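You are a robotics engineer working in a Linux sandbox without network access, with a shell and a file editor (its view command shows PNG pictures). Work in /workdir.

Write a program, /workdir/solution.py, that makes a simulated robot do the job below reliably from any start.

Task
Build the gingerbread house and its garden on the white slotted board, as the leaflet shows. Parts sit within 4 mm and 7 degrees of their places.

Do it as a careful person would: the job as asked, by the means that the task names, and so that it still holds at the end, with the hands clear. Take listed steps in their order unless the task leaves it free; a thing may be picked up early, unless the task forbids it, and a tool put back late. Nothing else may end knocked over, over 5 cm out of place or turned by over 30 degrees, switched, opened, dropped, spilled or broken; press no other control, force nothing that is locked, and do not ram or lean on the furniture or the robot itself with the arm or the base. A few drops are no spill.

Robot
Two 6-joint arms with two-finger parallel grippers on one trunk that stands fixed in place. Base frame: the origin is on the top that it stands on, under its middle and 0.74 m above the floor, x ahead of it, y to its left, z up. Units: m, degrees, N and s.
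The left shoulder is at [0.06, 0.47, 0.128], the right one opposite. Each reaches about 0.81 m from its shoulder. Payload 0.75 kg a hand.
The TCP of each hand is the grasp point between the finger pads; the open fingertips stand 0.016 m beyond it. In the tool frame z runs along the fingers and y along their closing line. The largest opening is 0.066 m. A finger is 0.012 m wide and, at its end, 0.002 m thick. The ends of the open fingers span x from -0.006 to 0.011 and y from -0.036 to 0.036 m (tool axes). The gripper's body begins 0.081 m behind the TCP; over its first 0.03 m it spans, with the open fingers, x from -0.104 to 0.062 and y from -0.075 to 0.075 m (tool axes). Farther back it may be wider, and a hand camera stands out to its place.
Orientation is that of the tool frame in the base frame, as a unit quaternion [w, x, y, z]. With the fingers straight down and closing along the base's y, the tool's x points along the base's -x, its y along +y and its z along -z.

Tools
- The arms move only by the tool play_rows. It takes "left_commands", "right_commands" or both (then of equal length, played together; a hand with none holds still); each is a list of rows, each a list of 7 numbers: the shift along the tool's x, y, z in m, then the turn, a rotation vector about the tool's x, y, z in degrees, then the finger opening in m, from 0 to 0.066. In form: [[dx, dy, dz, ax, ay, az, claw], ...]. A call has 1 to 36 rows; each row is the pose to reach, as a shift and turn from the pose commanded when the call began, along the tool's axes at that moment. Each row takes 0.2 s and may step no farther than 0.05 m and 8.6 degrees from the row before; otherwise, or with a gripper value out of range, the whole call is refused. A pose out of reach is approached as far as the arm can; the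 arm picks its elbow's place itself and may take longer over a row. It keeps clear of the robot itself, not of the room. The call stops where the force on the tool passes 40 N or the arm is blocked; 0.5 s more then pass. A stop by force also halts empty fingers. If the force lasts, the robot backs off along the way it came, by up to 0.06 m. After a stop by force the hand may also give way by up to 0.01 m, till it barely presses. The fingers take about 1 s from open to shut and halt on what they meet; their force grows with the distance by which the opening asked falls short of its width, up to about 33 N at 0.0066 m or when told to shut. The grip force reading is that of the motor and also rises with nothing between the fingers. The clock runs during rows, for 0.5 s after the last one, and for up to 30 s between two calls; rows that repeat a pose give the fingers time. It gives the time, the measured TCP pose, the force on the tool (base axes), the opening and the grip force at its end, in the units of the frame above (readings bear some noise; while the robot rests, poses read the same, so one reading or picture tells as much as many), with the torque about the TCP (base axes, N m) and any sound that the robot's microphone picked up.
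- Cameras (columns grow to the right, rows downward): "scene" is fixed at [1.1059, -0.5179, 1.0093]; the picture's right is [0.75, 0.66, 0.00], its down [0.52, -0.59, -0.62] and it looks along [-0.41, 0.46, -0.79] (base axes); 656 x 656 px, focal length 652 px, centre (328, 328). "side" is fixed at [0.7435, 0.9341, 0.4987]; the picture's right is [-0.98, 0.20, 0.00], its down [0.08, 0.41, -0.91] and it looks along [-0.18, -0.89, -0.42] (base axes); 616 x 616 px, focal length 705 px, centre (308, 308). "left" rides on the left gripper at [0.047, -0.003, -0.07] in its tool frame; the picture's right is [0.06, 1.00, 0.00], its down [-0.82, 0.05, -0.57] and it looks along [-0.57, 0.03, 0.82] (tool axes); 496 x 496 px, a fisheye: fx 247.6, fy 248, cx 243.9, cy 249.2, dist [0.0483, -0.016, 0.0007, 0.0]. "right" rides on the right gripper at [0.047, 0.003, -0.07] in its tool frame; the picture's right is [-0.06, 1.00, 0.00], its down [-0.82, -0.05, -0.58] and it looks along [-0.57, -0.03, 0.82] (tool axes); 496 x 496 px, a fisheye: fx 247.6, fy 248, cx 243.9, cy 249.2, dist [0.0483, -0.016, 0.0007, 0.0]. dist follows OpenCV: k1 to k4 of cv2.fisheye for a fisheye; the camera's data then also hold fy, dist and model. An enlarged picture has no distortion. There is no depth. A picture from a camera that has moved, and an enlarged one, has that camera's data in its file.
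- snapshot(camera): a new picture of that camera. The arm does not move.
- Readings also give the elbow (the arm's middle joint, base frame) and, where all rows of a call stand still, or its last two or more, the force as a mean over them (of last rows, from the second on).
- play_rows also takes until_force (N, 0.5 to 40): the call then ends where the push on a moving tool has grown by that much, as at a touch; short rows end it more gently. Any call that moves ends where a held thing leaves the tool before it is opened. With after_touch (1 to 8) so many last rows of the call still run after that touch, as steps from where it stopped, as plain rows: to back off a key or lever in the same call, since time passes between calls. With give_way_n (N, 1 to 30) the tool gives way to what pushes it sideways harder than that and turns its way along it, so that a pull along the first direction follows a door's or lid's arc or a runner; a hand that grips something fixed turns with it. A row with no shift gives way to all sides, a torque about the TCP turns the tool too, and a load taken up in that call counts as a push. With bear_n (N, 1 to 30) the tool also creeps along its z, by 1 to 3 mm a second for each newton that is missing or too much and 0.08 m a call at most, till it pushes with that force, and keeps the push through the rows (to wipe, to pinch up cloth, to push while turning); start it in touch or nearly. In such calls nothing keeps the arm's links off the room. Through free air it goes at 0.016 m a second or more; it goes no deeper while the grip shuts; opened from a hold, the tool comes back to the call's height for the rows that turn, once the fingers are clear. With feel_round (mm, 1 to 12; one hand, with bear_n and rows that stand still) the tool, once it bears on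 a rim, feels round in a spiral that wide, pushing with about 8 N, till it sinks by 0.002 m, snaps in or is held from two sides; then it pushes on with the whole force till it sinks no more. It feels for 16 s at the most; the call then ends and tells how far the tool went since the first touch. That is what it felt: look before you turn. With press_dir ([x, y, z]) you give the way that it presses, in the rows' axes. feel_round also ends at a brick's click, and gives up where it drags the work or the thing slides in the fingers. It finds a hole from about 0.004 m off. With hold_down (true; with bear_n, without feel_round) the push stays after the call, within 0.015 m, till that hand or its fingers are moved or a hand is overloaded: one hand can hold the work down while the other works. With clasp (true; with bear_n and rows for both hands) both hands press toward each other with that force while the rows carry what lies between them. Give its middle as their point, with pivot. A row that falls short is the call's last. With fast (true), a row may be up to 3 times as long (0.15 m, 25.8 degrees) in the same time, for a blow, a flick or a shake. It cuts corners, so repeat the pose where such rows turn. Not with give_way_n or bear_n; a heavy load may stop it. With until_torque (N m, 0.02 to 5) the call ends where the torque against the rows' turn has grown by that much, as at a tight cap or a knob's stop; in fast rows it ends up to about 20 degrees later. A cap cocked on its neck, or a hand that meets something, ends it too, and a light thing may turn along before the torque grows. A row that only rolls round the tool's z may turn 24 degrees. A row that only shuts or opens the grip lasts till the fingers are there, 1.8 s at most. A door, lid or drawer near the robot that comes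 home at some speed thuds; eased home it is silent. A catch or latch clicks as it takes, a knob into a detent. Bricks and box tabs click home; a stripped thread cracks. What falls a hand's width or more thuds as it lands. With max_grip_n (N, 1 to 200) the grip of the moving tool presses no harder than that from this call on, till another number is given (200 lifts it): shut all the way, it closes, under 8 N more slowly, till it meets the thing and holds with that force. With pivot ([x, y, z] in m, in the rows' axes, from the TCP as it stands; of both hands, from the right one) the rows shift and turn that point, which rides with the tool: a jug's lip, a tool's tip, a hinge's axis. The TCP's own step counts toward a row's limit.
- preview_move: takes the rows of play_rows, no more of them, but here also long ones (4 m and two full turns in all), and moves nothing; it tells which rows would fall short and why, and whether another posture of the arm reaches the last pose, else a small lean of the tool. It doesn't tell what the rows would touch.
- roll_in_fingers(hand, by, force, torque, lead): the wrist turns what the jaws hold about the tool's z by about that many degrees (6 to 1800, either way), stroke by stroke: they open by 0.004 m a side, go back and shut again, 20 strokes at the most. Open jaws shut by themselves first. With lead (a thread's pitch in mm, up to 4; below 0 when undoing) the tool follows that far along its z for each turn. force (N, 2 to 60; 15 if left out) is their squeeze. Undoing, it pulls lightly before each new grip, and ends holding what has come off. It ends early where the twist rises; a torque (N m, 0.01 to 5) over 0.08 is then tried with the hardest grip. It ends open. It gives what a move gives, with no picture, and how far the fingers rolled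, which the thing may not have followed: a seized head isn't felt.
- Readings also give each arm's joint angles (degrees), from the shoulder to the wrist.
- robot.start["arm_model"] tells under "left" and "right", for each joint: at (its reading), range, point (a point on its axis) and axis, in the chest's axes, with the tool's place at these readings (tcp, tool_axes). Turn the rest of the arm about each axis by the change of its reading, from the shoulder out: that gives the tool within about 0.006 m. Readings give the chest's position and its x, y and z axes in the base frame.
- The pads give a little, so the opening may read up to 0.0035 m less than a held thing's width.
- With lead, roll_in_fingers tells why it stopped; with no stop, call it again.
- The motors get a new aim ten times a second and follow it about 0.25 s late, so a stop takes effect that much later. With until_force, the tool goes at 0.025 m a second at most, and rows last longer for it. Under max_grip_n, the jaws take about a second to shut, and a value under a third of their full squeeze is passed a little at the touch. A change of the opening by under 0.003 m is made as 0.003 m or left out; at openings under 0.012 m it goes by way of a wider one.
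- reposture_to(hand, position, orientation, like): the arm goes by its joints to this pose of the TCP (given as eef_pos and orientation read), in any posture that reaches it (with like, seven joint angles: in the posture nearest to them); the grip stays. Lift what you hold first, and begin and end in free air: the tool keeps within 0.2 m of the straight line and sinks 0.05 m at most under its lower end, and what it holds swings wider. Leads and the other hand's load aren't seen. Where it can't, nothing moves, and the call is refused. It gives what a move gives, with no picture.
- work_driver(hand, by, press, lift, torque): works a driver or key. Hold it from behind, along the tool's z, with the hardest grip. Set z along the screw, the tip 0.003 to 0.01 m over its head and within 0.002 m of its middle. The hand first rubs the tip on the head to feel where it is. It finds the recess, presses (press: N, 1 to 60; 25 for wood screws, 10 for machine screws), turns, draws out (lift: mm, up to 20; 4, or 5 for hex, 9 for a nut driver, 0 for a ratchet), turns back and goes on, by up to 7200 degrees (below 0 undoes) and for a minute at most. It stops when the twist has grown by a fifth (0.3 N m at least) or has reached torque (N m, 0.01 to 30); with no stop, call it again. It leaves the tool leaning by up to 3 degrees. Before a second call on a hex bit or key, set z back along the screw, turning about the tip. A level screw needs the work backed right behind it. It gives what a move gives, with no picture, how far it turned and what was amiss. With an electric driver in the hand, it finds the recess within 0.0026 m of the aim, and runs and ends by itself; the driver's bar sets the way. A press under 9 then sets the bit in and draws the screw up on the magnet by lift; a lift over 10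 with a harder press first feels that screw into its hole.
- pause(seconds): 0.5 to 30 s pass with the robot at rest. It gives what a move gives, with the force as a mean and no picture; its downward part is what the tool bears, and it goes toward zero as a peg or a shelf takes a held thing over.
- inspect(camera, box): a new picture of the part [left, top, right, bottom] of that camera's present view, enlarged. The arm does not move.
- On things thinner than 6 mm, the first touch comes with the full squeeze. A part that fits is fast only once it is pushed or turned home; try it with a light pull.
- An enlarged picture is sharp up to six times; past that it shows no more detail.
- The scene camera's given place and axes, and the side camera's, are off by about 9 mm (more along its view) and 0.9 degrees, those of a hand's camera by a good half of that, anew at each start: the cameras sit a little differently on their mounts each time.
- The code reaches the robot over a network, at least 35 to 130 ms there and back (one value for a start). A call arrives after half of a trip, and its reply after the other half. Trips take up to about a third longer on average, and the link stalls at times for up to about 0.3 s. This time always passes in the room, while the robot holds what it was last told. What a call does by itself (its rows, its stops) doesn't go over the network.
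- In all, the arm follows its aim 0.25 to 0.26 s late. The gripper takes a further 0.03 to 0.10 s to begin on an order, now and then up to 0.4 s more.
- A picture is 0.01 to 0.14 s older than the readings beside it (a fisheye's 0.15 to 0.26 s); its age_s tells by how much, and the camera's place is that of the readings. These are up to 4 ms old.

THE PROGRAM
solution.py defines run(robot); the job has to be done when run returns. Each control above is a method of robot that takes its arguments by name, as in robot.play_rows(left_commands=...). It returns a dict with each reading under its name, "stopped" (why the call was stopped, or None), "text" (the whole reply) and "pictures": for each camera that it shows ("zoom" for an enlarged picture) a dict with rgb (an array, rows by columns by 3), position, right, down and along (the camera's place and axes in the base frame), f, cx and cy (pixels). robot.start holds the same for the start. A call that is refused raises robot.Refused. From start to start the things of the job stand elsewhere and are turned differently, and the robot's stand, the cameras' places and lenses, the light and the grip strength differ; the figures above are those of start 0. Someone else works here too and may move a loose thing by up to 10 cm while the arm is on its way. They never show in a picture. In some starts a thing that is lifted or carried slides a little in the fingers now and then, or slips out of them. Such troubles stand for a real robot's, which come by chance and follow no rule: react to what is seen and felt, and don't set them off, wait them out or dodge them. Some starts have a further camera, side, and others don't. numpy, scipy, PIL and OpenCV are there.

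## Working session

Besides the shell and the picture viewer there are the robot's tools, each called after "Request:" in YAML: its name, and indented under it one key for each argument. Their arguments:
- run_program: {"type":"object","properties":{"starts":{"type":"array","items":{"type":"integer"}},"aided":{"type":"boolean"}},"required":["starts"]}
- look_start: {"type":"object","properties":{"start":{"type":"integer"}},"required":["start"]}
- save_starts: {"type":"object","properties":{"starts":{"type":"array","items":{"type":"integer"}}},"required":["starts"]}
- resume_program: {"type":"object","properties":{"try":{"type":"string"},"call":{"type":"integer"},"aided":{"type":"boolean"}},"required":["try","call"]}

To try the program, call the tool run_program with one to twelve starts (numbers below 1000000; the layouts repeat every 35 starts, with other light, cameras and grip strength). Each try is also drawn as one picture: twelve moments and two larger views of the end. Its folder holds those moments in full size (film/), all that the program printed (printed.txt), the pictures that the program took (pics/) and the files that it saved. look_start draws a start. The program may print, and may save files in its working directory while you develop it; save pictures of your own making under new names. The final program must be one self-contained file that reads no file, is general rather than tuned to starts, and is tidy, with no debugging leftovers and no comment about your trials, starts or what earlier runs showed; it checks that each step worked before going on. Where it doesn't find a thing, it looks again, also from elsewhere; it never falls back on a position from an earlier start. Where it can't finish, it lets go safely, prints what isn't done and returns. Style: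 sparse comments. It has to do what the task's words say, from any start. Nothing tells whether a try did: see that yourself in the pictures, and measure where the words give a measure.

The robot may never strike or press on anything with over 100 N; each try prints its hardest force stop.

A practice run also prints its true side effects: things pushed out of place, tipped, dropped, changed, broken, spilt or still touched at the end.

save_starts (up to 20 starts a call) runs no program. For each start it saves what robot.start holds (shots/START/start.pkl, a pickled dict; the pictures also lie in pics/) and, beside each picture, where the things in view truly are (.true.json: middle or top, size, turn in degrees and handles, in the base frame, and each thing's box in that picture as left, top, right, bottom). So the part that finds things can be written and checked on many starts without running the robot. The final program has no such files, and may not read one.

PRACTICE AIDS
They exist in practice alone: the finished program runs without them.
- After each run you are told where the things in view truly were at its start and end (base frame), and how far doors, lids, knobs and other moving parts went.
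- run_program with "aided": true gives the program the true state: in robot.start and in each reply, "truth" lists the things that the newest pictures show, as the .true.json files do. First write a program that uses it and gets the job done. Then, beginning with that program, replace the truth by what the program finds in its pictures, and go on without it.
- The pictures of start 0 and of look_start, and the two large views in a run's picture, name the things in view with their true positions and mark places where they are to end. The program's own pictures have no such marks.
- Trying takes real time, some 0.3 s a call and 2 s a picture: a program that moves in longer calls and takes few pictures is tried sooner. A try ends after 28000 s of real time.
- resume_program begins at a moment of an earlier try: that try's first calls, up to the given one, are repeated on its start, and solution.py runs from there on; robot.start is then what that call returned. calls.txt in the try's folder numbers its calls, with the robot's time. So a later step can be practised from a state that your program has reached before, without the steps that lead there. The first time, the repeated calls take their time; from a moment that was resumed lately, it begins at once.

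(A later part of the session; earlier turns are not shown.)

```bash
cd /workdir && cat src/h_push.py src/i_job.py
```

```text
# ---------------------------------------------------------------- sliding the board and the racks

def slid(base, contacts, strokes, steps=10):
    """The poses that a base goes through while each of these points on it is pushed along its stroke."""
    reach = .55 * np.sqrt(4 * np.prod(base.shape.high[:2]))
    centre, yaw, poses = np.tile(base.T[:2, 3], (len(contacts), 1)), np.full(len(contacts), yaw_of(base.T)), []
    for k in range(steps):
        r, d = contacts + strokes * (k + .5) / steps - centre - strokes / steps / 2, strokes / steps
        v = (reach ** 2 * d + r * np.sum(r * d, 1)[:, None]) / (reach ** 2 + np.sum(r * r, 1))[:, None]
        centre, yaw = centre + v, yaw + (r[:, 0] * v[:, 1] - r[:, 1] * v[:, 0]) / reach ** 2
        poses.append(turn(2, yaw))
        poses[-1][:, :2, 3] = centre
    return np.stack(poses, 1)


def miss(poses, goal):
    turned = wrap(np.arctan2(poses[..., 1, 0], poses[..., 0, 0]) - yaw_of(goal))
    return np.hypot(norm(poses[..., :2, 3] - goal[:2, 3], axis=-1), 150 * turned)


@functools.lru_cache(None)
def nudges(top):
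    """Poses of the shut hand that touch a side face of this height, which stands at x = 0 facing -x, and their costs.

    A finger whose shank bears on the upper edge is firm: it can push aslant, where a fingertip would slip.
    """
    tips = np.vstack([finger.edges[:, :3] for finger in FINGERS])
    rows = []
    for forward, aside, roll in itertools.product((-25, -12, 0, 14, 30, 45), (-45, -32, -17, 0, 17, 32, 45), (0, 90, 180, 270)):
        T = turn(0, rad(aside)) @ turn(1, rad(-forward)) @ turn(2, rad(roll)) @ DOWN
        T = shift(z=top / 2 - 1 - apply(T, tips)[:, 2].min()) @ T
        low = apply(T, tips)
        if forward > -20 or roll == 180:
            rows.append((shift(-low[low[:, 2] < top, 0].max(), -apply(T, PAD)[1]) @ T,
                         (min(forward - 5, 35) / 22) ** 2 + (aside / 30) ** 2, forward < (20 if roll % 180 else 5)))
    return [np.array(column) for column in zip(*rows)]


class Pusher(Hands):
    """Slides the bases over the table with a fingertip."""

    def strokes(self, base, goal, widest):
        """Straight pushes that bring the base near the goal, best first: cost, contact frame on the base, stroke."""
        half, rows = base.shape.high, []
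        far = norm(goal[:2, 3] - base.T[:2, 3])
        for k, along, slant, length in itertools.product(range(4), np.linspace(-.7, .7, 15), range(-widest, widest + 1, 3), (.85, 1, 1.15)):
            frame = turn(2, k * np.pi / 2) @ shift(-half[k % 2], along * half[1 - k % 2])
            stroke = (base.T @ frame @ turn(2, rad(slant)))[:2, 0] * max(far, 15) * length
            if stroke @ (goal[:2, 3] - base.T[:2, 3]) > 0:
                rows.append((abs(slant) / 10, frame, stroke))
        costs, frames, strokes = map(np.array, zip(*rows))
        poses = slid(base, (base.T @ frames)[:, :2, 3], strokes)
        costs = costs + miss(poses[:, -1], goal)
        fixed, chosen = self.named('leaflet', *[k for k in BASES if k != base.kind]), []

        def gap(T):
            return min(clearance(base.shape, T, fixed, 8, table=False))

        need = min(gap(base.T[None]) - 3, 4)
        for i in np.argsort(costs)[:600]:
            if costs[i] < miss(base.T, goal) - 3 and all(norm(frames[i, :2, 3] - c[1][:2, 3]) > 5 for c in chosen) and gap(poses[i]) > need:
                chosen.append((costs[i], frames[i], strokes[i]))
                if len(chosen) == 9:
                    break
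        return chosen

    def plan_push(self, base, goal):
        tools, costs, firm = nudges(base.shape.high[2])
        riders = self.riders(base)
        bases = [b for b in self.named(*BASES) if b is not base]
        best = (np.inf,)
        options = [(*s, costs + np.where(firm == (widest > 3), 0, np.inf)) for widest in (24, 3) for s in self.strokes(base, goal, widest)]
        for cost, frame, stroke, costs in options:
            for arm in self.arms.values():
                T = base.T @ frame @ shift(-2) @ tools
                ways = [T @ shift(z=-55)] + [shift(*stroke * k) @ T for k in (0, .35, .7, 1)] + [shift(*stroke, 45) @ T]
                q = arm.joints(np.stack(ways, 1))
                total = cost / 5 + costs + self.whim(len(costs)) + strain(q).max(1) + 20 * (np.ptp(q[..., 5], axis=1) > 3)
                order = np.argsort(total)[:40]
                order = order[total[order] < best[0]]
                if not len(order):
                    continue
                near = room(arm, q[order, :2].reshape(-1, 6), [b for b in riders if b is not base], 0, 12, table=False).reshape(-1, 2).min(1)
                rest = room(arm, q[order].reshape(-1, 6), self.others(*riders, *bases), 0, 12, table=False).reshape(-1, 6).min(1)
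                squeeze = room(arm, q[order, :2].reshape(-1, 6), bases, 0, 12, table=False).reshape(-1, 2).min(1)
                free = np.minimum(near, rest)
                total = total[order] + np.where((free < 3) | (squeeze < -2.5), np.inf, ((12 - free) / 5) ** 2 + ((12 - squeeze) / 5) ** 2)
                if total.min() < best[0]:
                    i = total.argmin()
                    best = total[i], arm, frame, tools[order[i]], stroke, max(1 + squeeze[i] / 2, 2)
        return best

    def push(self, base, arm, frame, tool, stroke, standoff):
        for other in self.arms.values():
            if other is not arm:
                self.withdraw(other)

        def start(gap):
            return base.T @ frame @ shift(-gap) @ tool

        self.travel(arm, arm.joints(start(standoff) @ shift(z=-55)), 0)
        for gap in standoff + np.array([0, 4, -2]):
            arm.move(start(gap) @ shift(z=-35))
            if not self.observe([self.glance(arm)]).sound:
                raise Interrupted('the %s is not to be seen' % base.kind)
            T = start(gap)
            arm.move(T @ shift(z=-20), T @ shift(z=-15), pace=7)
            arm.move(T, pace=5, touching=True)
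            log('  at edge', gap, arm.tool.T[:3, 3] - T[:3, 3], arm.reply[arm.name + '_wrist_force'])  #D
            if apply(arm.tool.T, PAD)[2] < apply(T, PAD)[2] + 4:
                break
        else:
            arm.move(T @ shift(z=-35))
            raise Interrupted('the fingertip does not get down beside the %s' % base.kind)
        T, way = start(0), np.r_[unit(stroke), 0]
        try:
            arm.move(T, pace=4, touching=True, force=4 * way)
            arm.move(shift(*stroke) @ T, pace=9, touching=True, force=8 * way)
            log('  pushed', stroke, arm.tool.T[:3, 3] - T[:3, 3], arm.reply[arm.name + '_wrist_force'])  #D
        finally:
            gone = (apply(arm.tool.T, PAD) - apply(T, PAD))[:2]
            base.T = slid(base, (base.T @ frame)[None, :2, 3], gone[None])[0, -1]
            base.doubt(5, 5, 0, 0, 0, 2.5)
            arm.relax()
            T = shift(*-4 * way) @ arm.tool.T
            arm.move(T, shift(z=20) @ T, shift(z=45) @ T @ shift(z=-10))
            for _ in range(2):
                fit = self.observe([self.glance(arm), self.overview()], base)
                if fit.sound and fit.share(*self.riders(base)) > .55:
                    break
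                base.doubt(20, 20, 0, 0, 0, 8)

    def passing(self, base, start, end):
        """The loose parts on the table, each with its clearances from the base on the way between these poses."""
        way = np.array([blend(start, end, k) for k in np.linspace(0, 1, 16)])
        return [(part, clearance(base.shape, way, [part], 30, table=False)) for part in self.things
                if part.parent is None and part.kind not in BASES + ('leaflet',)]

    def stow(self, part):
        """Puts a part on its rack, or else on the table, where it is out of the way and can be taken anew."""
        garden = [kind for kind, _ in STEPS].index(part.kind) in GARDEN
        rack = self.named('garden rack' if garden else 'house rack')[0]
        arm = next((a for a in self.arms.values() if a.held is part), self.arms['left' if garden else 'right'])
        self.withdraw(self.arms['right' if arm.side > 0 else 'left'])
        if part.kind in TAB:
            seats = np.array(self.seats(rack, part.kind))
            if not len(seats):
                raise Interrupted('there is no room for the %s on its rack' % part.kind)
            self.fetch(arm, part, rack, seats)
            return self.fit_in(arm, rack, seats)
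        if not garden:
            seats = np.array([at(x, y, RACK_TOP, a) for x in range(20, 121, 10) for y in range(-120, 121, 10) for a in range(0, 180, 30)])
            free = clearance(part.shape, rack.T @ seats, self.others(part, rack), 25, table=False)
            overhang = (np.abs(apply(seats, part.shape.corners)[..., :2]) - rack.shape.high[:2]).max((1, 2))
            merit = np.where(free > 5, free - .3 * np.maximum(overhang, 0), -np.inf)
            seats = seats[np.argsort(-merit)[:min(120, np.isfinite(merit).sum()):3]]
            if len(seats) and (arm.held or self.plan(arm, part, rack.T @ seats)[0] < 15):
                self.fetch(arm, part, rack, seats)
                return self.lay(arm, rack, seats)
        if arm.held:
            return self.lay(arm, self.table, self.resting_places(arm, part))
        self.set_aside(arm, part, self.detour(arm, part))

    def slide(self, base, goal, within):
        """Clears the way and pushes the base to the goal."""
        for _ in range(7):
            if miss(base.T, goal) < within:
                return
            far = norm(goal[:2, 3] - base.T[:2, 3])
            ahead = [part for part, free in self.passing(base, base.T, goal)
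                     if free.min() < min(14, free[0] - 4) or free.min() < 4 and not part.shape.ball]
            for part in dict.fromkeys([arm.held for arm in self.arms.values() if arm.held] + ahead):
                self.stow(part)
            for count in range(int(far / 220) + 1, int(far / 60) + 2):
                cost, *push = self.plan_push(base, blend(base.T, goal, 1 / count))
                if cost < 12:
                    break
            log('PUSH', base.kind, tw(base.T), 'to', tw(goal), cost, push and (push[0].name, push[1][:2, 3], tw(push[2] @ DOWN)[3:], push[3]))  #D
            if cost == np.inf:
                return
            start = base.T
            self.push(base, *push)
            stirred = [part for part, free in self.passing(base, start, base.T) if free.min() < 4]
            stirred += [part for part in self.named(*LOLLIPOPS) if part.parent is base and part.T[2, 2] < .9]
            for part in stirred:
                self.lose(part)
            self.hunt(stirred)


# ---------------------------------------------------------------- the job

class Job(Pusher):
    """Goes through the leaflet's steps. Neither arm reaches the whole board, so the board is slid to each in turn."""

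    def __init__(self, robot):
        super().__init__(robot)
        self.built, self.home, self.benches = {}, {}, {}

    def persist(self, action, *args):
        """Carries an action out; after a trouble it takes stock and tries again."""
        trouble = None
        for self.setbacks in range(7):
            try:
                if trouble:
                    self.recover(trouble)
                return action(*args)
            except (Interrupted, self.robot.Refused, np.linalg.LinAlgError) as error:
                trouble = error
                troubled(self, action, trouble)  #D
        raise Failed(trouble)

    def recover(self, trouble):
        if isinstance(trouble, Missing):
            self.lose(trouble.args[0])
        for arm in self.arms.values():
            if arm.held:
                arm.grip(0)
                if arm.width < 3:
                    self.lose(arm.held)
                    arm.held = None
            self.disengage(arm)
            self.withdraw(arm)
        self.take_stock()
        for arm in self.arms.values():
            if arm.held and isinstance(trouble, Awkward):
                self.stow(arm.held)

    def take_stock(self, closer=()):
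        """Finds what has moved, and strikes off the steps whose parts turn up away from their places."""
        self.audit(closer)
        self.hunt(self.lost)
        board = self.named('board')[0]
        for i, part in list(self.built.items()):
            far, turned = astray(part, board.T @ STEPS[i][1])
            if part in self.things and (far > 7 or turned > rad(15)):
                log('UNBUILT', part.kind, far, np.degrees(turned))  #D
                del self.built[i]
                continue
            if part in self.lost:
                self.regain(part)
            part.parent, part.rel = board, STEPS[i][1]

    def bench(self, arm, steps):
        """The nearest place for the board at which this arm can do these steps."""
        board, leaflet = self.named('board')[0], self.named('leaflet')
        x0, y0 = board.T[:2, 3]
        best = (np.inf, None)
        for y in arm.side * np.arange(110, 251, 20):
            xs = np.arange(max(425, x0 - .45 * abs(y - y0)), 560, 5)
            for x in xs:
                T = shift(x, y) @ turn(2, yaw_of(board.T))
                way = np.array([blend(board.T, T, k) for k in np.linspace(.3, 1, 8)])
                if clearance(board.shape, way, leaflet, 20, table=False).min() > 12:
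                    break
            things, worst = [Body('board', T)] + leaflet + [Body(k, T @ S) for k, S in STEPS], 0
            for i in steps:
                kind, S = STEPS[i]
                costs = grasps(kind)[2]
                stance = Stance(arm, kind, (T @ S)[None], things[:i + 1 + len(leaflet)], SUNK.get(kind, 14) + 25, costs < 4)
                worst = max(worst, choose(costs, stance)[0])
                if worst == np.inf:
                    break
            best = min(best, (min(worst, 99) - abs(y) / 1000, T), key=lambda b: b[0])
            if worst < 4.2:
                break
        log('bench', arm.name, best[0], tw(best[1]))  #D
        return best[1]

    def berth(self, arm, rack):
        """Where the rack leaves room for the board at this arm's bench."""
        edge = (apply(self.benches[arm], SHAPES['board'].corners)[:, 1] * arm.side).max()
        dy = arm.side * max(edge + 28 + rack.shape.high[1] - arm.side * rack.T[1, 3], 0)
        x = np.clip(465, rack.T[0, 3] - .4 * abs(dy), rack.T[0, 3] + .2 * abs(dy))
        return at(x, rack.T[1, 3] + dy, 0, np.degrees(yaw_of(rack.T)) * .3)

    def open_steps(self, steps=range(len(STEPS))):
        return [i for i in steps if i not in self.built]

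    def step(self, arm, steps):
        i = self.open_steps(steps)[0]
        board, (kind, seat) = self.named('board')[0], STEPS[i]
        if miss(board.T, self.benches[arm]) > 35:
            self.slide(board, self.benches[arm], 20)
        self.withdraw(self.arms['left' if arm.side < 0 else 'right'])
        if arm.held and arm.held.kind != kind:
            self.stow(arm.held)
        parts = [p for p in self.named(kind) if p not in self.built.values()]
        if not parts:
            raise Interrupted('no %s is to be found' % kind)
        goals = (board.T @ seat)[None]
        part = arm.held or min(parts, key=lambda p: (p.parent is not board, parts[1:] and self.plan(arm, p, goals)[0]))
        self.fetch(arm, part, board, seat[None])
        seat = self.fit_in(arm, board, seat[None])
        far, turned = astray(part, board.T @ seat)
        if far > (3 if kind == 'roof' else 6) or turned > rad(6 if kind == 'roof' else 12):
            raise Interrupted('the %s is not in its place' % kind)
        part.rel, self.built[i] = seat, part
        checkpoint(self, 'step%d' % i)  #D

    def inspect(self, arm):
        """Looks at the work from two sides and from the fixed camera."""
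        board, views = self.named('board')[0], []
        for _ in range(2):
            views += self.peer(arm, apply(board.T, (0, -25, 40)), views)
        self.withdraw(arm)
        self.take_stock(views)

    def build(self, arm, steps):
        self.persist(self.slide, self.named('board')[0], self.benches[arm], 15)
        if steps is GARDEN:
            self.lanes = []
        checkpoint(self, 'bench_' + arm.name)  #D
        for _ in range(2 * len(steps)):
            self.persist(self.step, arm, steps)
            if not self.open_steps(steps):
                self.persist(self.inspect, arm)
            if not self.open_steps(steps):
                return
        raise Failed('parts do not stay in their places')

    def make_room(self):
        """Chooses a bench for each arm, and slides the racks aside."""
        right, left = self.arms['right'], self.arms['left']
        board, house, garden = [self.named(k)[0] for k in BASES]
        self.benches = {right: self.bench(right, BUILDING), left: self.bench(left, GARDEN)}
        berths = {garden: self.berth(left, garden), house: self.berth(right, house)}
        ways = [(rack, rack.T, T) for rack, T in berths.items()]
        ways += [(board, T, self.benches[right]) for T in (board.T, self.benches[left])]
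        self.lanes = [Body(base.kind, blend(start, end, k)) for base, start, end in ways for k in (0, .25, .5, .75, 1)]
        for rack, T in berths.items():
            self.persist(self.slide, rack, T, 22)

    def put_back(self):
        for base in [self.named(k)[0] for k in BASES]:
            self.persist(self.slide, base, self.home[base], 25)
        for arm in self.arms.values():
            self.persist(self.withdraw, arm)

    def work(self):
        if not self.things:  #D
            self.survey()  #I
            self.home = {b: b.T for b in self.named(*BASES)}  #I
            checkpoint(self, 'survey')  #D
        for _ in range(3):
            if _ or not self.benches:  #D
                self.make_room()  #I
            for arm, steps in zip(self.arms.values(), (BUILDING, GARDEN)):
                if self.open_steps(steps):
                    self.build(arm, steps)
            checkpoint(self, 'built')  #D
            self.put_back()
            self.persist(self.inspect, self.arms['left'])
            log('DONE', self.open_steps(), [round(float(miss(b.T, self.home[b]))) for b in self.home])  #D
            if not self.open_steps():
                return

    def wind_up(self):
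        """Puts down what is held, and leaves the table as orderly as it can."""
        for arm in self.arms.values():
            with contextlib.suppress(Failed):
                if arm.held:
                    self.persist(lambda: arm.held and self.stow(arm.held))
                self.persist(self.withdraw, arm)
        with contextlib.suppress(Failed):
            if self.home:
                self.put_back()

    def report(self):
        undone = [STEPS[i][0] for i in self.open_steps()]
        undone += ['putting the %s back' % b.kind for b, T in self.home.items() if apart(b.T, T)[0] > 45 or apart(b.T, T)[1] > rad(27)]
        print('Not done: ' + ', '.join(undone) if undone else 'The house and its garden are built.')


def run(robot):
    job = Job(robot)
    try:
        job.work()
    except (Failed, Interrupted) as reason:
        print('Stopped because %s.' % reason)
        job.wind_up()
    job.report()
```

```bash
cd /workdir && cat ed.py dev.py lg.sh lf.sh x3.py src/z_debug.txt; cat show.py crop.py simall.sh; ls runs | tail -20; df -h . | tail -1
```

```text
def _p(p): return '/workdir/'+(p if '.' in p else 'src/%s.py'%p)
def sub(p,*pairs):
    p=_p(p); s=open(p).read()
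    for a,b in zip(pairs[::2],pairs[1::2]):
        assert s.count(a)==1,(p,a,s.count(a)); s=s.replace(a,b)
    open(p,'w').write(s)
def between(p,a,b,new):
    p=_p(p); s=open(p).read(); assert s.count(a)==1,(a,s.count(a)); i=s.index(a); j=s.index(b,i+1) if b else len(s)
    open(p,'w').write(s[:i]+new+s[j:])
import os
os.environ['OMP_NUM_THREADS']=os.environ['OPENBLAS_NUM_THREADS']='1'
import glob,json,pickle,time,sys
_src=''.join(open(f).read() for f in sorted(glob.glob('/workdir/src/[a-y]_*.py')))+open('/workdir/src/z_debug.txt').read()
open('/workdir/all.py','w').write(_src)
exec(compile(_src,'/workdir/all.py','exec'))
_LOG['f']=sys.stdout; _LOG['save']=False
from mont import mont
from truth import truth
def load(f):
    p=json.load(open(f[:-4]+'.json')); p['rgb']=cv2.imread(f)[...,::-1].copy(); return p
def start(s): return pickle.load(open(f'/workdir/shots/{s}/start.pkl','rb'))
def true_world(s):
    T=truth(s); b=[t for t in T if 'board' in t['name']][0]
    board=Body('board',at(b['centre'][0]*1e3,b['centre'][1]*1e3,0,b['yaw'])); B=[board]
    for rack,(k1,k2) in (('house rack',('door','ridge')),('garden rack',('notched tree','pointed tree'))):
        P=[np.array([t for t in T if k in t['name']][0]['centre'][:2])*1e3 for k in (k1,k2)]
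        Q=[dict(RACK_SEATS[rack])[k][:2,3] for k in (k1,k2)]
        yaw=np.arctan2(*(P[1]-P[0])[::-1])-np.arctan2(*(Q[1]-Q[0])[::-1]); R=turn(2,yaw)
        c=(P[0]+P[1])/2-R[:2,:2]@(Q[0]+Q[1])/2
        r=Body(rack,shift(*c)@R); B.append(r)
        B+=[Body(k,r.T@S,r) for k,S in RACK_SEATS[rack] if k in TAB]
    return B
def rpose(r,h):
    q=r[h+'_orientation']; T=shift(*np.array(r[h+'_eef_pos'])*1e3); T[:3,:3]=Rotation.from_quat([*q[1:],q[0]]).as_matrix(); return T
_s=start(0); camera_pose_rel=inv(rpose(_s,'right'))@camera_pose(_s['pictures']['right'])
def rec(run,n):
    d=pickle.load(open(glob.glob(f'/workdir/runs/{run}*/rec%03d.pkl'%n)[0],'rb')); V=[]
    for v in d['views']:
        p=dict(rgb=cv2.imdecode(v['jpg'],1)[...,::-1],f=v['f'][0],fy=v['f'][1],cx=v['c'][0]+.5,cy=v['c'][1]+.5,dist=v['dist'],model='fisheye' if v['dist'] is not None else None)
        S=[Body('arm',T,None,(FINGERS+PALM+LINKS)[i]) for T,i,m in v.get('shade',())]
        for b,x in zip(S,v.get('shade',())): b.margin=x[2]
        if 'shade' not in v and v['dist'] is not None: S=[Body('arm',v['T']@inv(camera_pose_rel)@shift(y=s*33),None,f) for s,f in zip((1,-1),FINGERS)]
        V.append(View(p,Body('camera',v['T']),S))
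    B=[Body(k,T) for k,T in d['things']]; A=[]
    for T,w,*_ in d['arms'].values():
        A+=[Body('finger',T@shift(y=s*w/2),None,f) for s,f in zip((1,-1),FINGERS)]+[Body('palm',T,None,p) for p in PALM[1:]]
    return V,B,A,d
#!/bin/bash
# lg.sh RUN [regex] [from] [to]
awk -v a=${3:-0} -v b=${4:-999999} '$1+0>=a && $1+0<=b' /workdir/runs/$1/log.txt | grep -v -E '^ *[0-9]+ #' | grep -E "${2:-.}" | sed -E 's/ +/ /g; s/\[ /[/g; s/ \]/]/g; s/\. / /g; s/\.\]/]/g' | cut -c1-${W:-190}
#!/bin/bash
# lf.sh RUN from to : log with level 2 lines except follow
grep -v -E '^ *[0-9]+ #+ +(LAG|aim|route|follow)' /workdir/runs/$1/log.txt | awk -v a=$2 -v b=$3 '$1+0>=a && $1+0<=b' | sed -E 's/ +/ /g; s/\[ /[/g; s/ \]/]/g; s/\. / /g; s/\.\]/]/g' | cut -c1-${W:-170}
RESUME = None
_LOG.update(limit=10, row=4, budget=6000)


def run(robot):
    try:
        robot = Counter(robot)
        job = restore(robot, RESUME) if RESUME else Job(robot)
        job.work()
        job.report()
    except Exception:
        log(traceback.format_exc()); print(traceback.format_exc()[-200:])


import pickle, time as _time, traceback, sys
np.set_printoptions(precision=2, suppress=True, linewidth=250)
_LOG = {'f': None, 'n': 0, 't0': _time.time(), 'robot': None, 'save': True}


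def tw(T):
    v = to_twist(T)
    return np.r_[v[:3], np.degrees(v[3:])].round(1)


def log(*a, level=1):
    if _LOG['f'] is None:
        _LOG['f'] = open('log.txt', 'w', buffering=1)
    print('%4d' % (_time.time() - _LOG['t0']), '#' * (level - 1), *['%.2f' % x if isinstance(x, float) else x for x in a], file=_LOG['f'])


def draw(view, bodies, blockers=None, k=2, crop=None, col=(255, 0, 255), im=None, sp=3):
    if im is None:
        im = cv2.resize(view.rgb[..., ::-1].astype(np.uint8), None, fx=k, fy=k, interpolation=cv2.INTER_CUBIC)
    for b in bodies:
        r = view.edges(b, bodies if blockers is None else blockers, sp / k * 2)
        for u, o in zip(view.project(apply(b.T, r[:, :3])), r[:, 10]):
            cv2.circle(im, tuple(np.round(((u + .5) * k - .5) * 16).astype(int)), 14, col if o else (255, 255, 0), -1, cv2.LINE_AA, 4)
    if crop is not None:
        im = im[crop[1] * k:crop[3] * k, crop[0] * k:crop[2] * k]
    return im


def record(world, views, fit=None):
    """Saves the state of the world with these views."""
    if not _LOG['save']:
        return
    _LOG['n'] += 1
    arms = {n: (a.tool.T, a.width, a.q, a.error.copy()) for n, a in world.arms.items()}
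    V = [dict(jpg=cv2.imencode('.png', v.rgb[..., ::-1].astype(np.uint8))[1], f=v.f, c=v.c, dist=v.dist, T=v.camera.T, shade=[(b.T, (FINGERS + PALM + LINKS).index(b.shape), b.margin) for b in v.shade]) for v in views]
    pickle.dump(dict(views=V, things=[(b.kind, b.T) for b in world.things], parents=[world.things.index(b.parent) if b.parent in world.things else -1 for b in world.things], arms=arms), open('rec%03d.pkl' % _LOG['n'], 'wb'))
    return _LOG['n']


class Counter:
    """Counts the calls, as calls.txt does."""

    def __init__(self, robot, n=0):
        self.robot, self.start, self.Refused, self.n = robot, robot.start, robot.Refused, n

    def __getattr__(self, name):
        def call(**k):
            self.n += 1
            return getattr(self.robot, name)(**k)
        return call


class _P(pickle.Pickler):
    def persistent_id(self, o):
        if isinstance(o, Counter): return ('robot', 0)
        if isinstance(o, Shape): return ('shape', (list(SHAPES.values()) + FINGERS + PALM + LINKS).index(o))
        if isinstance(o, type) and o.__name__ in ('Body', 'Arm', 'View'): return ('class', o.__name__)


def checkpoint(job, name):
    if not _LOG['save']:
        return
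    log('CHECKPOINT', name, 'call', job.robot.n, 'cpu %d' % _time.process_time(), 'robot t', max(a.reply.get('t', 0) for a in job.arms.values()))
    job.whole.maps = {}
    state = dict(job.__dict__); whole = state.pop('whole')
    state['lens'] = dict(f=whole.f[0], cx=whole.c[0] + .5, cy=whole.c[1] + .5, size=whole.size)
    replies = {a: a.reply for a in job.arms.values()}
    for a in replies: a.reply = {k: v for k, v in a.reply.items() if k != 'pictures'}
    _P(open('cp_%s.pkl' % name, 'wb')).dump((job.robot.n, state))


class Abort(Exception):
    pass


def troubled(job, action, trouble):
    log('TROUBLE', action.__name__, repr(trouble)[:300], getattr(trouble.args[0], 'kind', ''), 'call', job.robot.n, 'at', [f.name for f in traceback.extract_tb(trouble.__traceback__)][1:])
    checkpoint(job, 'trouble%d' % job.robot.n)
    _LOG['troubles'] = _LOG.get('troubles', 0) + 1
    if _LOG['troubles'] >= _LOG.get('limit', 99) or job.setbacks >= _LOG.get('row', 99) or _time.time() - _LOG['t0'] > _LOG.get('budget', 1e9):
        raise Abort()


def restore(robot, path):
    class U(pickle.Unpickler):
        def persistent_load(self, i):
            return robot if i[0] == 'robot' else globals()[i[1]] if i[0] == 'class' else (list(SHAPES.values()) + FINGERS + PALM + LINKS)[i[1]]
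    robot.n, state = U(open(path, 'rb')).load()
    job = Job.__new__(Job); lens = state.pop('lens'); job.__dict__.update(state)
    job.whole = View(dict(rgb=np.zeros((*lens['size'][::-1], 3)), **lens), job.scene)
    return job
# show.py RUN size N[:view] ... : overlays of recorded fits
from dev import *
ims=[]; size=int(sys.argv[2])
for a in sys.argv[3:]:
    raw=a.endswith('r'); a=a.rstrip('r'); run=sys.argv[1]
    if '/' in a: run,a=a.split('/')
    V,B,A,d=rec(run,int(a.split(':')[0]))
    for v in (V if ':' not in a else [V[int(a.split(':')[1])]]):
        im=draw(v,[] if raw else B+[],B+(A if not v.shade else []),sp=5); cv2.putText(im,a,(8,40),0,1.3,(0,255,255),3); ims.append(im)
mont(ims,min(len(ims),1980//size),'v/a.png',size)
# crop.py RUN kind size_mm N[:view][r] ... : overlays cropped round a thing (kind or x,y,z)
from dev import *
ims=[]; kind=sys.argv[2]; mm=float(sys.argv[3]); S=int(os.environ.get('S',400))
for a in sys.argv[4:]:
    raw=a.endswith('r'); a=a.rstrip('r'); run=sys.argv[1]
    if '/' in a: run,a=a.split('/')
    V,B,A,d=rec(run,int(a.split(':')[0]))
    c=np.array(eval(kind),float) if ',' in kind else [b for b in B if b.kind==kind.split('#')[0]][int((kind+'#0').split('#')[1])].centre
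    for v in (V if ':' not in a else [V[int(a.split(':')[1])]]):
        u=v.project(c); h=mm/2*v.f[0]/norm(c-v.camera.T[:3,3]); k=S/2/h
        M=np.array([[k,0,S/2-k*u[0]],[0,k,S/2-k*u[1]]]); im=cv2.warpAffine(v.rgb[...,::-1].astype(np.uint8),M,(S,S),flags=cv2.INTER_CUBIC)
        for b in [] if raw else B:
            r=v.edges(b,B,6/k)
            for w,o in zip(v.project(apply(b.T,r[:,:3])),r[:,10]): cv2.circle(im,tuple(np.round((M@[*w,1])*16).astype(int)),16,(255,0,255) if o else (255,255,0),-1,cv2.LINE_AA,4)
        cv2.putText(im,a,(6,24),0,.8,(0,255,255),2); ims.append(im)
n=min(len(ims),1600//S); ims+=[ims[0]*0]*(-len(ims)%n)
cv2.imwrite('v/a.png',np.vstack([np.hstack(ims[i:i+n]) for i in range(0,len(ims),n)]))
#!/bin/bash
# simall.sh cp... : dry runs, two at a time
printf '%s\n' "$@" | xargs -P2 -I{} sh -c 'python3 sim.py {} > v/sim_$(echo {} | tr "/" "_").txt 2>&1'
for a in "$@"; do grep -h -E "${G:-=====|rows|Error|Interrupted:|Awkward:|Failed:|TOUCH|ASIDE|FETCH.*(lolli|chim)|bench}" v/sim_$(echo $a | tr "/" "_").txt | sed -E 's/ +/ /g; s/ lollipop//; s/\. / /g; s/\[ /[/g' | cut -c1-110; done
018_start124
018_start125
018_start127
018_start130
019_start142
019_start143
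019_start144
019_start145
019_start149
019_start157
019_start159
019_start160
020_start175
020_start176
020_start177
020_start180
020_start181
020_start182
020_start183
020_start195
/dev/vda        252G  6.8G   75G   9% /
```

```bash
cd /workdir && cp -r src src_bak5 && ./lg.sh 020_start183 'door|TROUBLE' | head -40; echo; for s in 175 176 177 180 181 182 183 195; do ./lg.sh 020_start$s 'RESULT' | awk '{$1="";$2="";print}' | tr '\n' ';' | cut -c1-1200; echo; done
```

```text
 556 FETCH door 7.43 inf [0 1.5 38] tilt 18.00
 563 observe h share 0.76 353 | door 0.64/39 [0.1 -0.2 -0.1 -1.5 0.3 0.1] rec 36
 583 observe hs share 0.90 1265 | door 0.66/121 [0.3 -1 -5.9 1.1 -0.2 -0.3] rec 37
 606 observe hs share 0.88 1236 ground 0.85 wider 1 20 3 | door 0.75/41 [0.1 -3.4 -5.1 1.5 1.7 1.9] rec 38
 606 RESULT door [0.1 -3.4 -5.1 1.5 1.7 1.9] 0
 606 TROUBLE step Interrupted('the door is not in its place') call 208 at ['step']
 620 FETCH door inf inf [0 -1.5 32] tilt 60.00
 620 TROUBLE step Interrupted('the door cannot be brought to its place') call 213 at ['step', 'fetch']
 629 FETCH door inf inf [0 -1.5 32] tilt 60.00
 629 TROUBLE step Interrupted('the door cannot be brought to its place') call 217 at ['step', 'fetch']
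 638 FETCH door inf inf [0 -1.5 32] tilt 60.00
 638 TROUBLE step Interrupted('the door cannot be brought to its place') call 221 at ['step', 'fetch']
 648 FETCH door inf inf [0 -1.5 32] tilt 60.00
 648 TROUBLE step Interrupted('the door cannot be brought to its place') call 225 at ['step', 'fetch']
<run_path>.Interrupted: the door cannot be brought to its place

  wall [0.4 -0.4 -0.4 -0.1 -0.1 -0.3] 0;  wall [0.3 0.4 -0.7 0.3 0.2 -0.1] 0;  gable [0.3 -0.5 -1.1 -0.2 -0.4 -0] 0;  gable [-0.4 -0.2 -0.7 -0.1 0.5 -0.2] 0;  door [-0 -0.1 -0.6 1.5 -0.1 0] 0;  roof [-1.5 -0.8 0.3 0.3 -0.2 0.1] 0;  roof [1.3 -1.1 -0.1 0.6 0.2 -0.1] 1;  ridge [0.3 -0.8 -1 -1.3 0.1 0.4] 0;  chimney [3 0.2 1.6 1.1 -4.4 -1.6] 0;  notched tree [-0.3 -0.5 -0.2 0.1 0.3 -0.2] 0;  pointed tree [-0.4 -0.4 0.2 -0 -0.2 0.1] 0;  snowman [0.5 0 0.5 0.3 -0.3 0.1] 0;  man [0.1 0.4 -0.5 0 0.2 -0] 0;  blue lollipop [-0.1 -0.1 -0.6 0.2 -0.2 0.2] 0;  red lollipop [0.3 0.7 -0.2 1.6 1.3 0.1] 1;  green lollipop [-3.5 0.2 -0.4 0.2 4.8 0.2] 0;  fence [0.1 0.3 -0.6 -0 0.4 -0.2] 0;  fence [-0 -0.3 -0.8 -0 0.4 0.3] 0;  fence [0.2 0.2 -0.4 0.3 0.3 -0.5] 0;  fence [0.1 0 -0.6 -0.1 0.2 -0.3] 0;

  wall [-0.4 -0.3 -0.2 0.1 0.2 -0.2] 0;  wall [-0.3 -0.4 0.1 -0.3 -0 -0.2] 0;  gable [-0.1 0.1 -0.3 0.2 0.3 0.3] 0;  gable [0.1 -0 -0.1 0.1 0 0.1] 0;  door [-0.6 1.6 -1.1 -2.5 0.4 0.6] 1;  roof [1.1 -1 -0.2 -0.1 0.1 -0.1] 0;  roof [0.8 0.8 -0.8 0.5 -1.1 0.2] 0;  ridge [0 -0.8 -0.4 -1.1 0.1 -0.2] 0;  chimney [-1.6 -0.8 1.6 0.9 3.6 1.7] 2;  notched tree [-0.5 -0 0.5 -0 0.4 -0.2] 0;  pointed tree [-0.1 -0.6 0.1 -0.3 -0.2 -0.1] 0;  snowman [0.7 -0.5 -0 -0.3 0.3 -0.1] 4;  man [-0.1 -0.3 -0.1 -0.2 0 0.2] 0;  blue lollipop [0.6 -0.1 -0.5 2.2 -3 -0.2] 0;  red lollipop [-0.6 0.3 -0.9 -1.4 2.8 0.2] 0;  green lollipop [-0 1.1 -0.6 1.1 0.2 -0.1] 0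;  fence [-0.2 0.3 -0.4 -0.2 -0.1 -0.1] 1;  fence [0.1 -0.3 -0.2 -0.3 0.2 -0.1] 2;  fence [-0.2 -0.4 -0.2 -0.2 0.1 0.2] 0;  fence [-0.1 0 0.1 -0.1 -0.4 -0.1] 0;

  wall [-0.7 -0 -0.3 0.3 0.4 -0.3] 1;  wall [-0.6 0.1 -0 0.1 0.2 -0.2] 0;  gable [0.1 -0.4 -0.5 0 0.4 -0] 0;  gable [-0.2 -0.4 -0.4 -0 0.4 0] 0;  door [0.4 0.1 -0.2 3.3 0.1 -0] 0;  roof [-0.5 0.9 0.5 -0.5 -0.1 -0.2] 0;  roof [1.4 0.9 -0.4 -0.5 -0.9 0.5] 0;  ridge [0.8 0 2.2 0.7 0.5 0.4] 0;  chimney [-0.6 1.8 -1.6 1.8 0 0.5] 0;  notched tree [-0.3 -0.7 0.4 -0.2 0.3 0.1] 0;  pointed tree [0.3 -0.8 -0.2 -0.6 -0.1 0.2] 0;  snowman [0.5 -0 0.1 -0.5 0.2 0.5] 0;  man [-0.4 -0.4 0 -0.2 0.2 0.6] 2;  blue lollipop [-1.5 0.7 0.7 0.5 2.5 0.2] 0;  blue lollipop [-0.4 0.5 -0.9 1 0.9 0.1] 0;  red lollipop [-0.2 0.5 -0.5 0.6 0.4 -0.5] 0;  green lollipop [0.2 0.5 -0.4 0.5 -0.2 0] 0;  fence [-0.3 0.3 -0.3 -0.3 -0.3 0.3] 0;  fence [0.2 -0.3 -1.4 -0.4 -0.1 0.1] 1;  fence [0 0 -0.8 -0.3 0.3 0.2] 0;  fence [-0 -0.2 -1.1 -0 0.3 0.1] 0;

  wall [-0.4 -0.4 -0.3 0.1 0.2 -0.2] 0;  wall [-0.4 -0.1 -0.1 -0.1 0.1 -0.1] 0;  gable [-0.2 -0 -0.3 0.1 0.4 0.3] 0;  gable [0 -0.1 0.3 0.2 0.1 0.1] 0;  door [0.2 -0.3 0.1 6.1 -0.1 0] 2;  roof [-0 0.9 0.2 -0.4 0 -0.1] 0;  roof [0.7 0.9 -0.9 0.1 -1.4 0.3] 0;  ridge [0.1 0 -0.8 -0.4 0.1 0.1] 0;  chimney [0.1 -3.4 2.1 -5.9 -3.9 -2.7] 0;  notched tree [-0.6 -0.4 0.4 -0 0.2 0.2] 0;  pointed tree [0.6 0.2 -0.1 -0.4 -0.2 0.1] 0;  snowman [0.5 0.3 -0.4 -0.4 0.4 0] 0;  man [-0.5 -0.1 -0.3 -0.1 -0.1 0] 0;  blue lollipop [0.8 -0.2 -0.6 -0.7 -0.8 0.4] 2;  blue lollipop [3.4 -0 -0.9 2.4 -5 -0.2] 0;  red lollipop [0.4 1 -1.2 1.1 -0.4 -0.2] 0;  green lollipop [0.4 1.2 -0.7 2.1 -0.7 -0.3] 0;  fence [0.1 0.5 -0.8 1 0.2 0.1] 0;  fence [-0.4 -0.3 -0.2 -0.2 0.3 0.2] 0;  fence [-0.5 -0 0.4 -0.1 0 -0.1] 0;  fence [-0.5 0.1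 0 0.9 -0.6 -0.4] 0;

  wall [-0.4 -0.3 -0.3 0.1 0.1 -0.2] 0;  wall [-0.6 0.1 0.3 0.1 0.1 -0.2] 0;  gable [-0.1 -0.6 -0.5 -0.1 0.5 -0.1] 0;  gable [-0 -0.2 -0.9 -0.1 0.7 0.1] 0;  door [-0.2 0.6 0.6 3.4 0.1 0.4] 0;  roof [-1.3 1.2 0.1 0.2 -0.1 -0] 0;  roof [-1.4 -1 -0.3 1.1 0.4 0.2] 0;  ridge [-0.7 -0.6 1.2 -0.8 0.6 -0.2] 0;  chimney [0.6 -2.7 1.9 -4.5 -2.5 -0.9] 0;  notched tree [-0.5 -0.5 0.7 0 0.3 -0.2] 0;  pointed tree [-0 -0.5 0 -0 0.1 -0.3] 0;  snowman [0.3 -0.5 0.4 -0.2 0.1 0.2] 4;  man [0.1 -0.5 -0.9 -0.5 0 -0] 0;  blue lollipop [0.6 -1.2 -0.4 -0.6 0 -1.1] 2;  blue lollipop [-0.1 0.2 -1.4 1.3 0.2 0.4] 0;  red lollipop [0.4 0 -0.9 -2.1 1.8 0.1] 0;  green lollipop [0 0.5 -0.3 5 0 -0] 0;  fence [0.1 0 -0.8 0.6 0.3 0] 0;  fence [-0.3 -0.1 -0.9 0 -0 0.2] 1;  fence [-0.2 -0.4 -0.2 -0.1 0.5 0.4] 0;  fence [-1 -0.5 0.4 0.1 -0.1 0.1] 0;

  wall [0.3 -0.8 -0.3 -0.2 0.1 -0.3] 0;  wall [0.1 0.1 -1 0.9 0 -0.1] 0;  gable [0 0 -0.2 0.2 -0.2 0] 0;  gable [-0.9 -0.4 0.3 -0.3 0.4 -0.1] 0;  door [0.3 -0.1 -0.2 -2.6 0.1 0.1] 0;  roof [-1.2 -1.1 0.5 0.4 -0.2 0.1] 0;  roof [-1.3 1.3 -0.9 1.1 0.4 -0.7] 0;  ridge [-0.3 0.5 -2.1 0.4 0.1 0] 0;  chimney [2.2 -3.3 3.2 -4.2 -6.6 -0.8] 5;  notched tree [-0.5 -0.4 0.7 0.2 0.4 0.3] 1;  pointed tree [-0.6 -0.4 -0.6 -0 -0.1 -0.6] 0;  snowman [0.6 0.2 0.3 0.2 0.1 0.2] 0;  man [-0.1 0.6 -0.8 0.4 0 -0.1] 3;  blue lollipop [-0.3 -0.1 -0.3 -0.1 -0.4 0] 0;  red lollipop [1.4 0.9 -0.8 2.7 -1.2 0] 0;  red lollipop [-0.4 0.4 0.2 2.3 2.9 0.1] 0;  green lollipop [-2.2 0.4 -0.1 0.2 1.2 0.3] 0;  green lollipop [0 -0.6 0 -2.7 -2.7 0.1] 0;  fence [0.2 0.4 -0.1 -0.1 0.7 0.3] 0;  fence [0 -0.1 -0.9 0.2 0.4 0.1] 1;  fence [0.6 -0.2 -1.1 0.7 -0.5 -0.2] 0;  fence [0.2 -0 -0.8 0.5 0.5 0.3] 0;

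  wall [-0.5 -0.3 -0.1 -0 0.1 0.3] 0;  wall [0.5 0.4 -0.9 -0.2 0.1 -0] 0;  gable [1.3 -0.7 0.5 0.1 -0.4 -0.4] 0;  gable [-0.3 0.3 -0.7 0.1 -0.1 -0.1] 0;  door [0.1 -3.4 -5.1 1.5 1.7 1.9] 0;

  wall [-0.1 -0.6 -0.5 -0.2 0.1 -0] 0;  wall [-0.2 -0.3 -0.3 -0.1 -0 0.1] 0;  gable [-0.1 0.6 -1.3 -0.1 0.1 -0.2] 2;  gable [0.3 0.4 -0.4 0.2 -0.3 -0] 0;  door [0.1 0.1 -0.6 1.5 0 0.1] 1;  roof [1.4 0.8 0.4 -0.5 0 0] 0;  roof [-0.1 0.8 0.4 -0.9 0.5 -0.5] 0;  ridge [0.3 -0.5 -1 -0.3 -0 -0.1] 0;  chimney [-1 0 2.3 -0.5 2.8 -1.2] 0;  notched tree [0.5 0.5 0.7 0.1 -0.3 -0.3] 0;  notched tree [-0.1 0.4 0.7 0.6 -0.1 -0] 0;  pointed tree [0.2 0.3 -0.5 -0 0.2 0] 0;  snowman [-0.2 -0.8 0.3 -0.6 0.6 -0.3] 0;  man [-0.4 1.3 0.2 0.8 0 0.3] 0;  blue lollipop [-2 0.4 -0 3.3 2.6 0] 0;  red lollipop [0.6 0 0.1 1.3 -1.4 0.1] 0;  green lollipop [2.3 0.3 0.2 4.5 -1.7 -0] 0;  fence [-0.5 -0.6 0.4 -0.4 -0 -0.4] 0;  fence [-0.2 -0.1 0.5 0.8 0.5 0.1] 0;  fence [0.2 -0.2 -0.3 -0.5 0.2 0.3] 0;  fence [-0.1 0.4 -0.6 1.1 0.5 0.5] 0;
```

```bash
cd /workdir && ls runs/020_start182 | grep -v -E '^(rec|cp_)'; ls runs/020_start182/film | head -30; ls runs/020_start182/pics | tail -5; cat truth.py; tail -5 runs/020_start182/calls.txt | cut -c1-300
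```

```text
calls.txt
film
film.png
log.txt
pics
printed.txt
solution.py
00_0s.png
01_57s.png
02_136s.png
03_217s.png
04_291s.png
05_462s.png
06_729s.png
07_813s.png
08_978s.png
09_1207s.png
10_1439s.png
11_1539s.png
783_left.png
785_left.json
785_left.png
786_zoom.json
786_zoom.png
import json,glob,numpy as np
def truth(s):
    T={}
    for f in sorted(glob.glob(f'/workdir/shots/{s}/pics/*.true.json')):
        for t in json.load(open(f))['things']: T[(t['name'],tuple(t['centre']))]=t
    return list(T.values())
732 1521.3 s snapshot
733 1526.7 s play_rows
734 1526.8 s snapshot
735 1527.2 s inspect
736 1538.9 s play_rows
```

```bash
cd /workdir && S=390 python3 crop.py 020_start183 door 90 36r 37r 38r 36 37 38 >/dev/null 2>&1; ls geo1 geo2 | head -40
```

```text
geo1:
000_left.json
000_left.png
000_right.json
000_right.png
000_scene.json
000_scene.png
000_side.json
000_side.png
006_right.json
006_right.png
008_zoom.json
008_zoom.png
011_zoom.json
011_zoom.png
022_right.json
022_right.png
025_zoom.json
025_zoom.png
027_zoom.json
027_zoom.png
039_right.json
039_right.png
041_zoom.json
041_zoom.png
044_zoom.json
044_zoom.png

geo2:
000_left.json
000_left.png
000_right.json
000_right.png
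000_scene.json
000_scene.png
000_side.json
000_side.png
007_right.json
007_right.png
010_zoom.json
```

View /workdir/v/a.png

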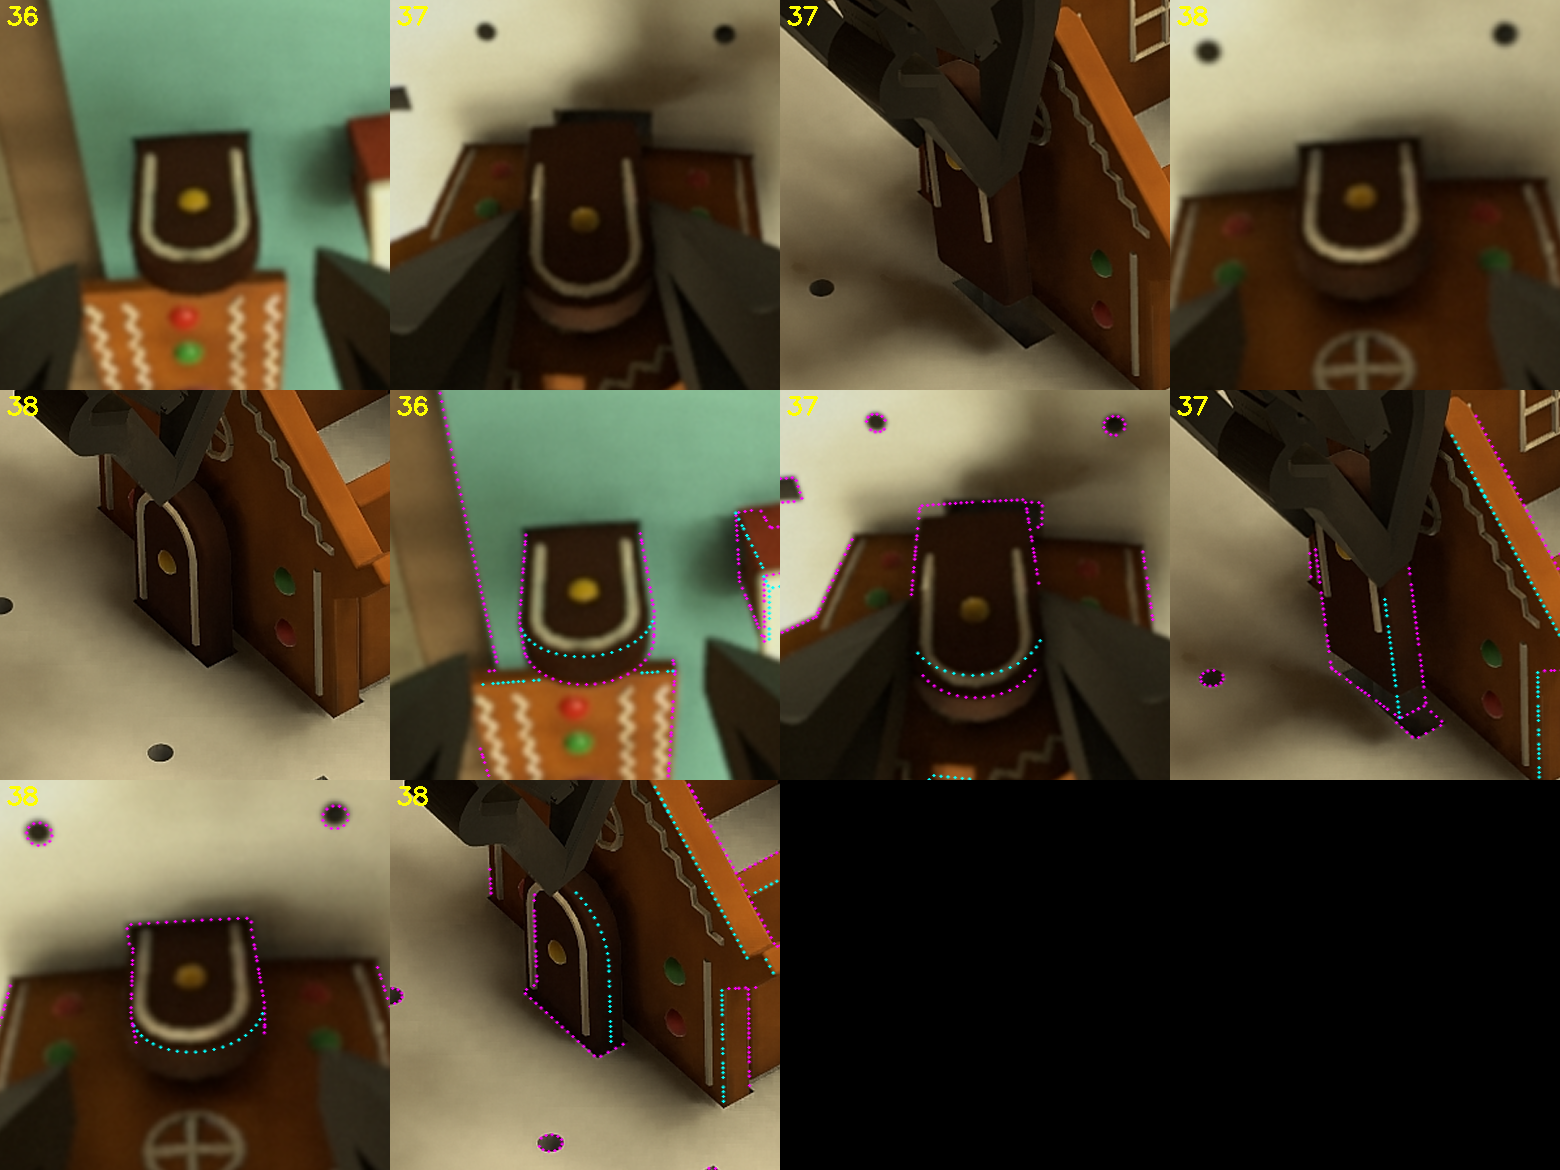

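```bash
cd /workdir && for s in 175 176 177 180 181 182 195; do W=100 ./lg.sh 020_start$s 'swept|RESULT|pressed \[' | awk -v s=$s '/swept/{buf=buf " S" $3 "," $4 "," $5 " "} /pressed/{buf=buf "P" $5 " |"} /RESULT/{n=$NF; if (n>0 && buf!="") print s, $3, buf; buf=""}'; done; echo; for s in 175 176 177 180 181 182 195; do W=100 ./lg.sh 020_start$s 'swept|RESULT|pressed \[' | awk -v s=$s '/swept/{z=$5} /RESULT/{n=$NF; if (n==0 && z!="") print $3, z; z=""}'; done | tr -d ']' | sort | awk '{a[$1]=a[$1] " " $2} END{for(k in a) print k, a[k]}'
```

```text
176 door  S[2.53,-0.11,-3.76]  S[0.54,-1.28,-4.87] P-13.89] |
176 snowman  S[-1.59,-2.24,-5.42] P-8.9] | S[-4.18,0.01,-3.77]  S[-2.45,-0.56,-4.02]  S[-3.27,-1.27,-6.4] P-12.66] |
176 fence  S[-2.08,-0.04,-2.23]  S[0.94,-0.27,-8.62] P-14.1] |
176 fence  S[-0.52,0.53,-2.29]  S[-2.21,0.52,-0.09]  S[-1.87,0.84,-6.03] P-13.81] |
177 wall  S[1.63,-1.25,-10.94] P-14.78] |
177 man  S[-1.42,-5.24,-0.19]  S[-5.29,-2.37,0.03]  S[-3.16,-0.36,-5.97] P-11.07] |
177 fence  S[-1.09,0.09,-1.88]  S[1.34,-0.2,-8.47] P-14.8] |
180 door  S[-2.69,-0.41,-4.18]  S[1.94,1.92,-3.96]  S[-1.03,3.39,-4.69] P-12.07] |
181 snowman  S[1.39,-2.79,-3.95]  S[1.97,-1.33,-4.53] P-8.63] | S[-4.31,-0.67,-3.97]  S[-0.82,-0.57,-7.7] P-13.84] |
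181 fence  S[2.17,-0.81,-2.53]  S[-1.78,0.02,-10.29] P-15.08] |
182 notched  S[3.97,1.53,1.17]  S[-0.19,-0.17,-8.65] P-12.43] |
182 man  S[-0.98,0.85,-1.88]  S[-1.13,0.55,-3.14]  S[-1.67,-0.05,-2.71]  S[-0.87,-1.08,-6.97] P-16.08] |
182 fence  S[0.16,-4.88,-1.08]  S[1.07,0.08,-7.93] P-14.59] |
195 gable  S[6.34,-0.72,-1.46]  S[2.22,-0.54,-2.04]  S[-0.79,0.93,-11.46] P-14.44] |
195 door  S[2.6,0.6,0.08]  S[-0.6,-0.22,-7.45] P-14.01] |

snowman  -5.15 -5.42 -5.91 -6.62 -8.72
gable  -10.18 -10.33 -10.41 -10.43 -10.49 -10.91 -10.92 -11.01 -11.03 -8.13 -8.73 -9.3 -9.58
fence  -10 -10.21 -10.31 -10.49 -6.93 -7.66 -7.82 -7.93 -8 -8.03 -8.29 -8.56 -8.66 -8.69 -8.76 -9.31 -9.35 -9.36 -9.5 -9.51 -9.63 -9.64 -9.66
notched  -10.25 -6.52 -6.86 -7.16 -8.18 -8.29 -8.69
wall  -10 -10.04 -10.08 -10.68 -10.82 -10.92 -7.97 -8.29 -8.58 -8.83 -9.54 -9.79 -9.8
man  -5.95 -7.94 -8.51 -9 -9.98
door  -4.59 -5.51 -8.62 -9.62
```

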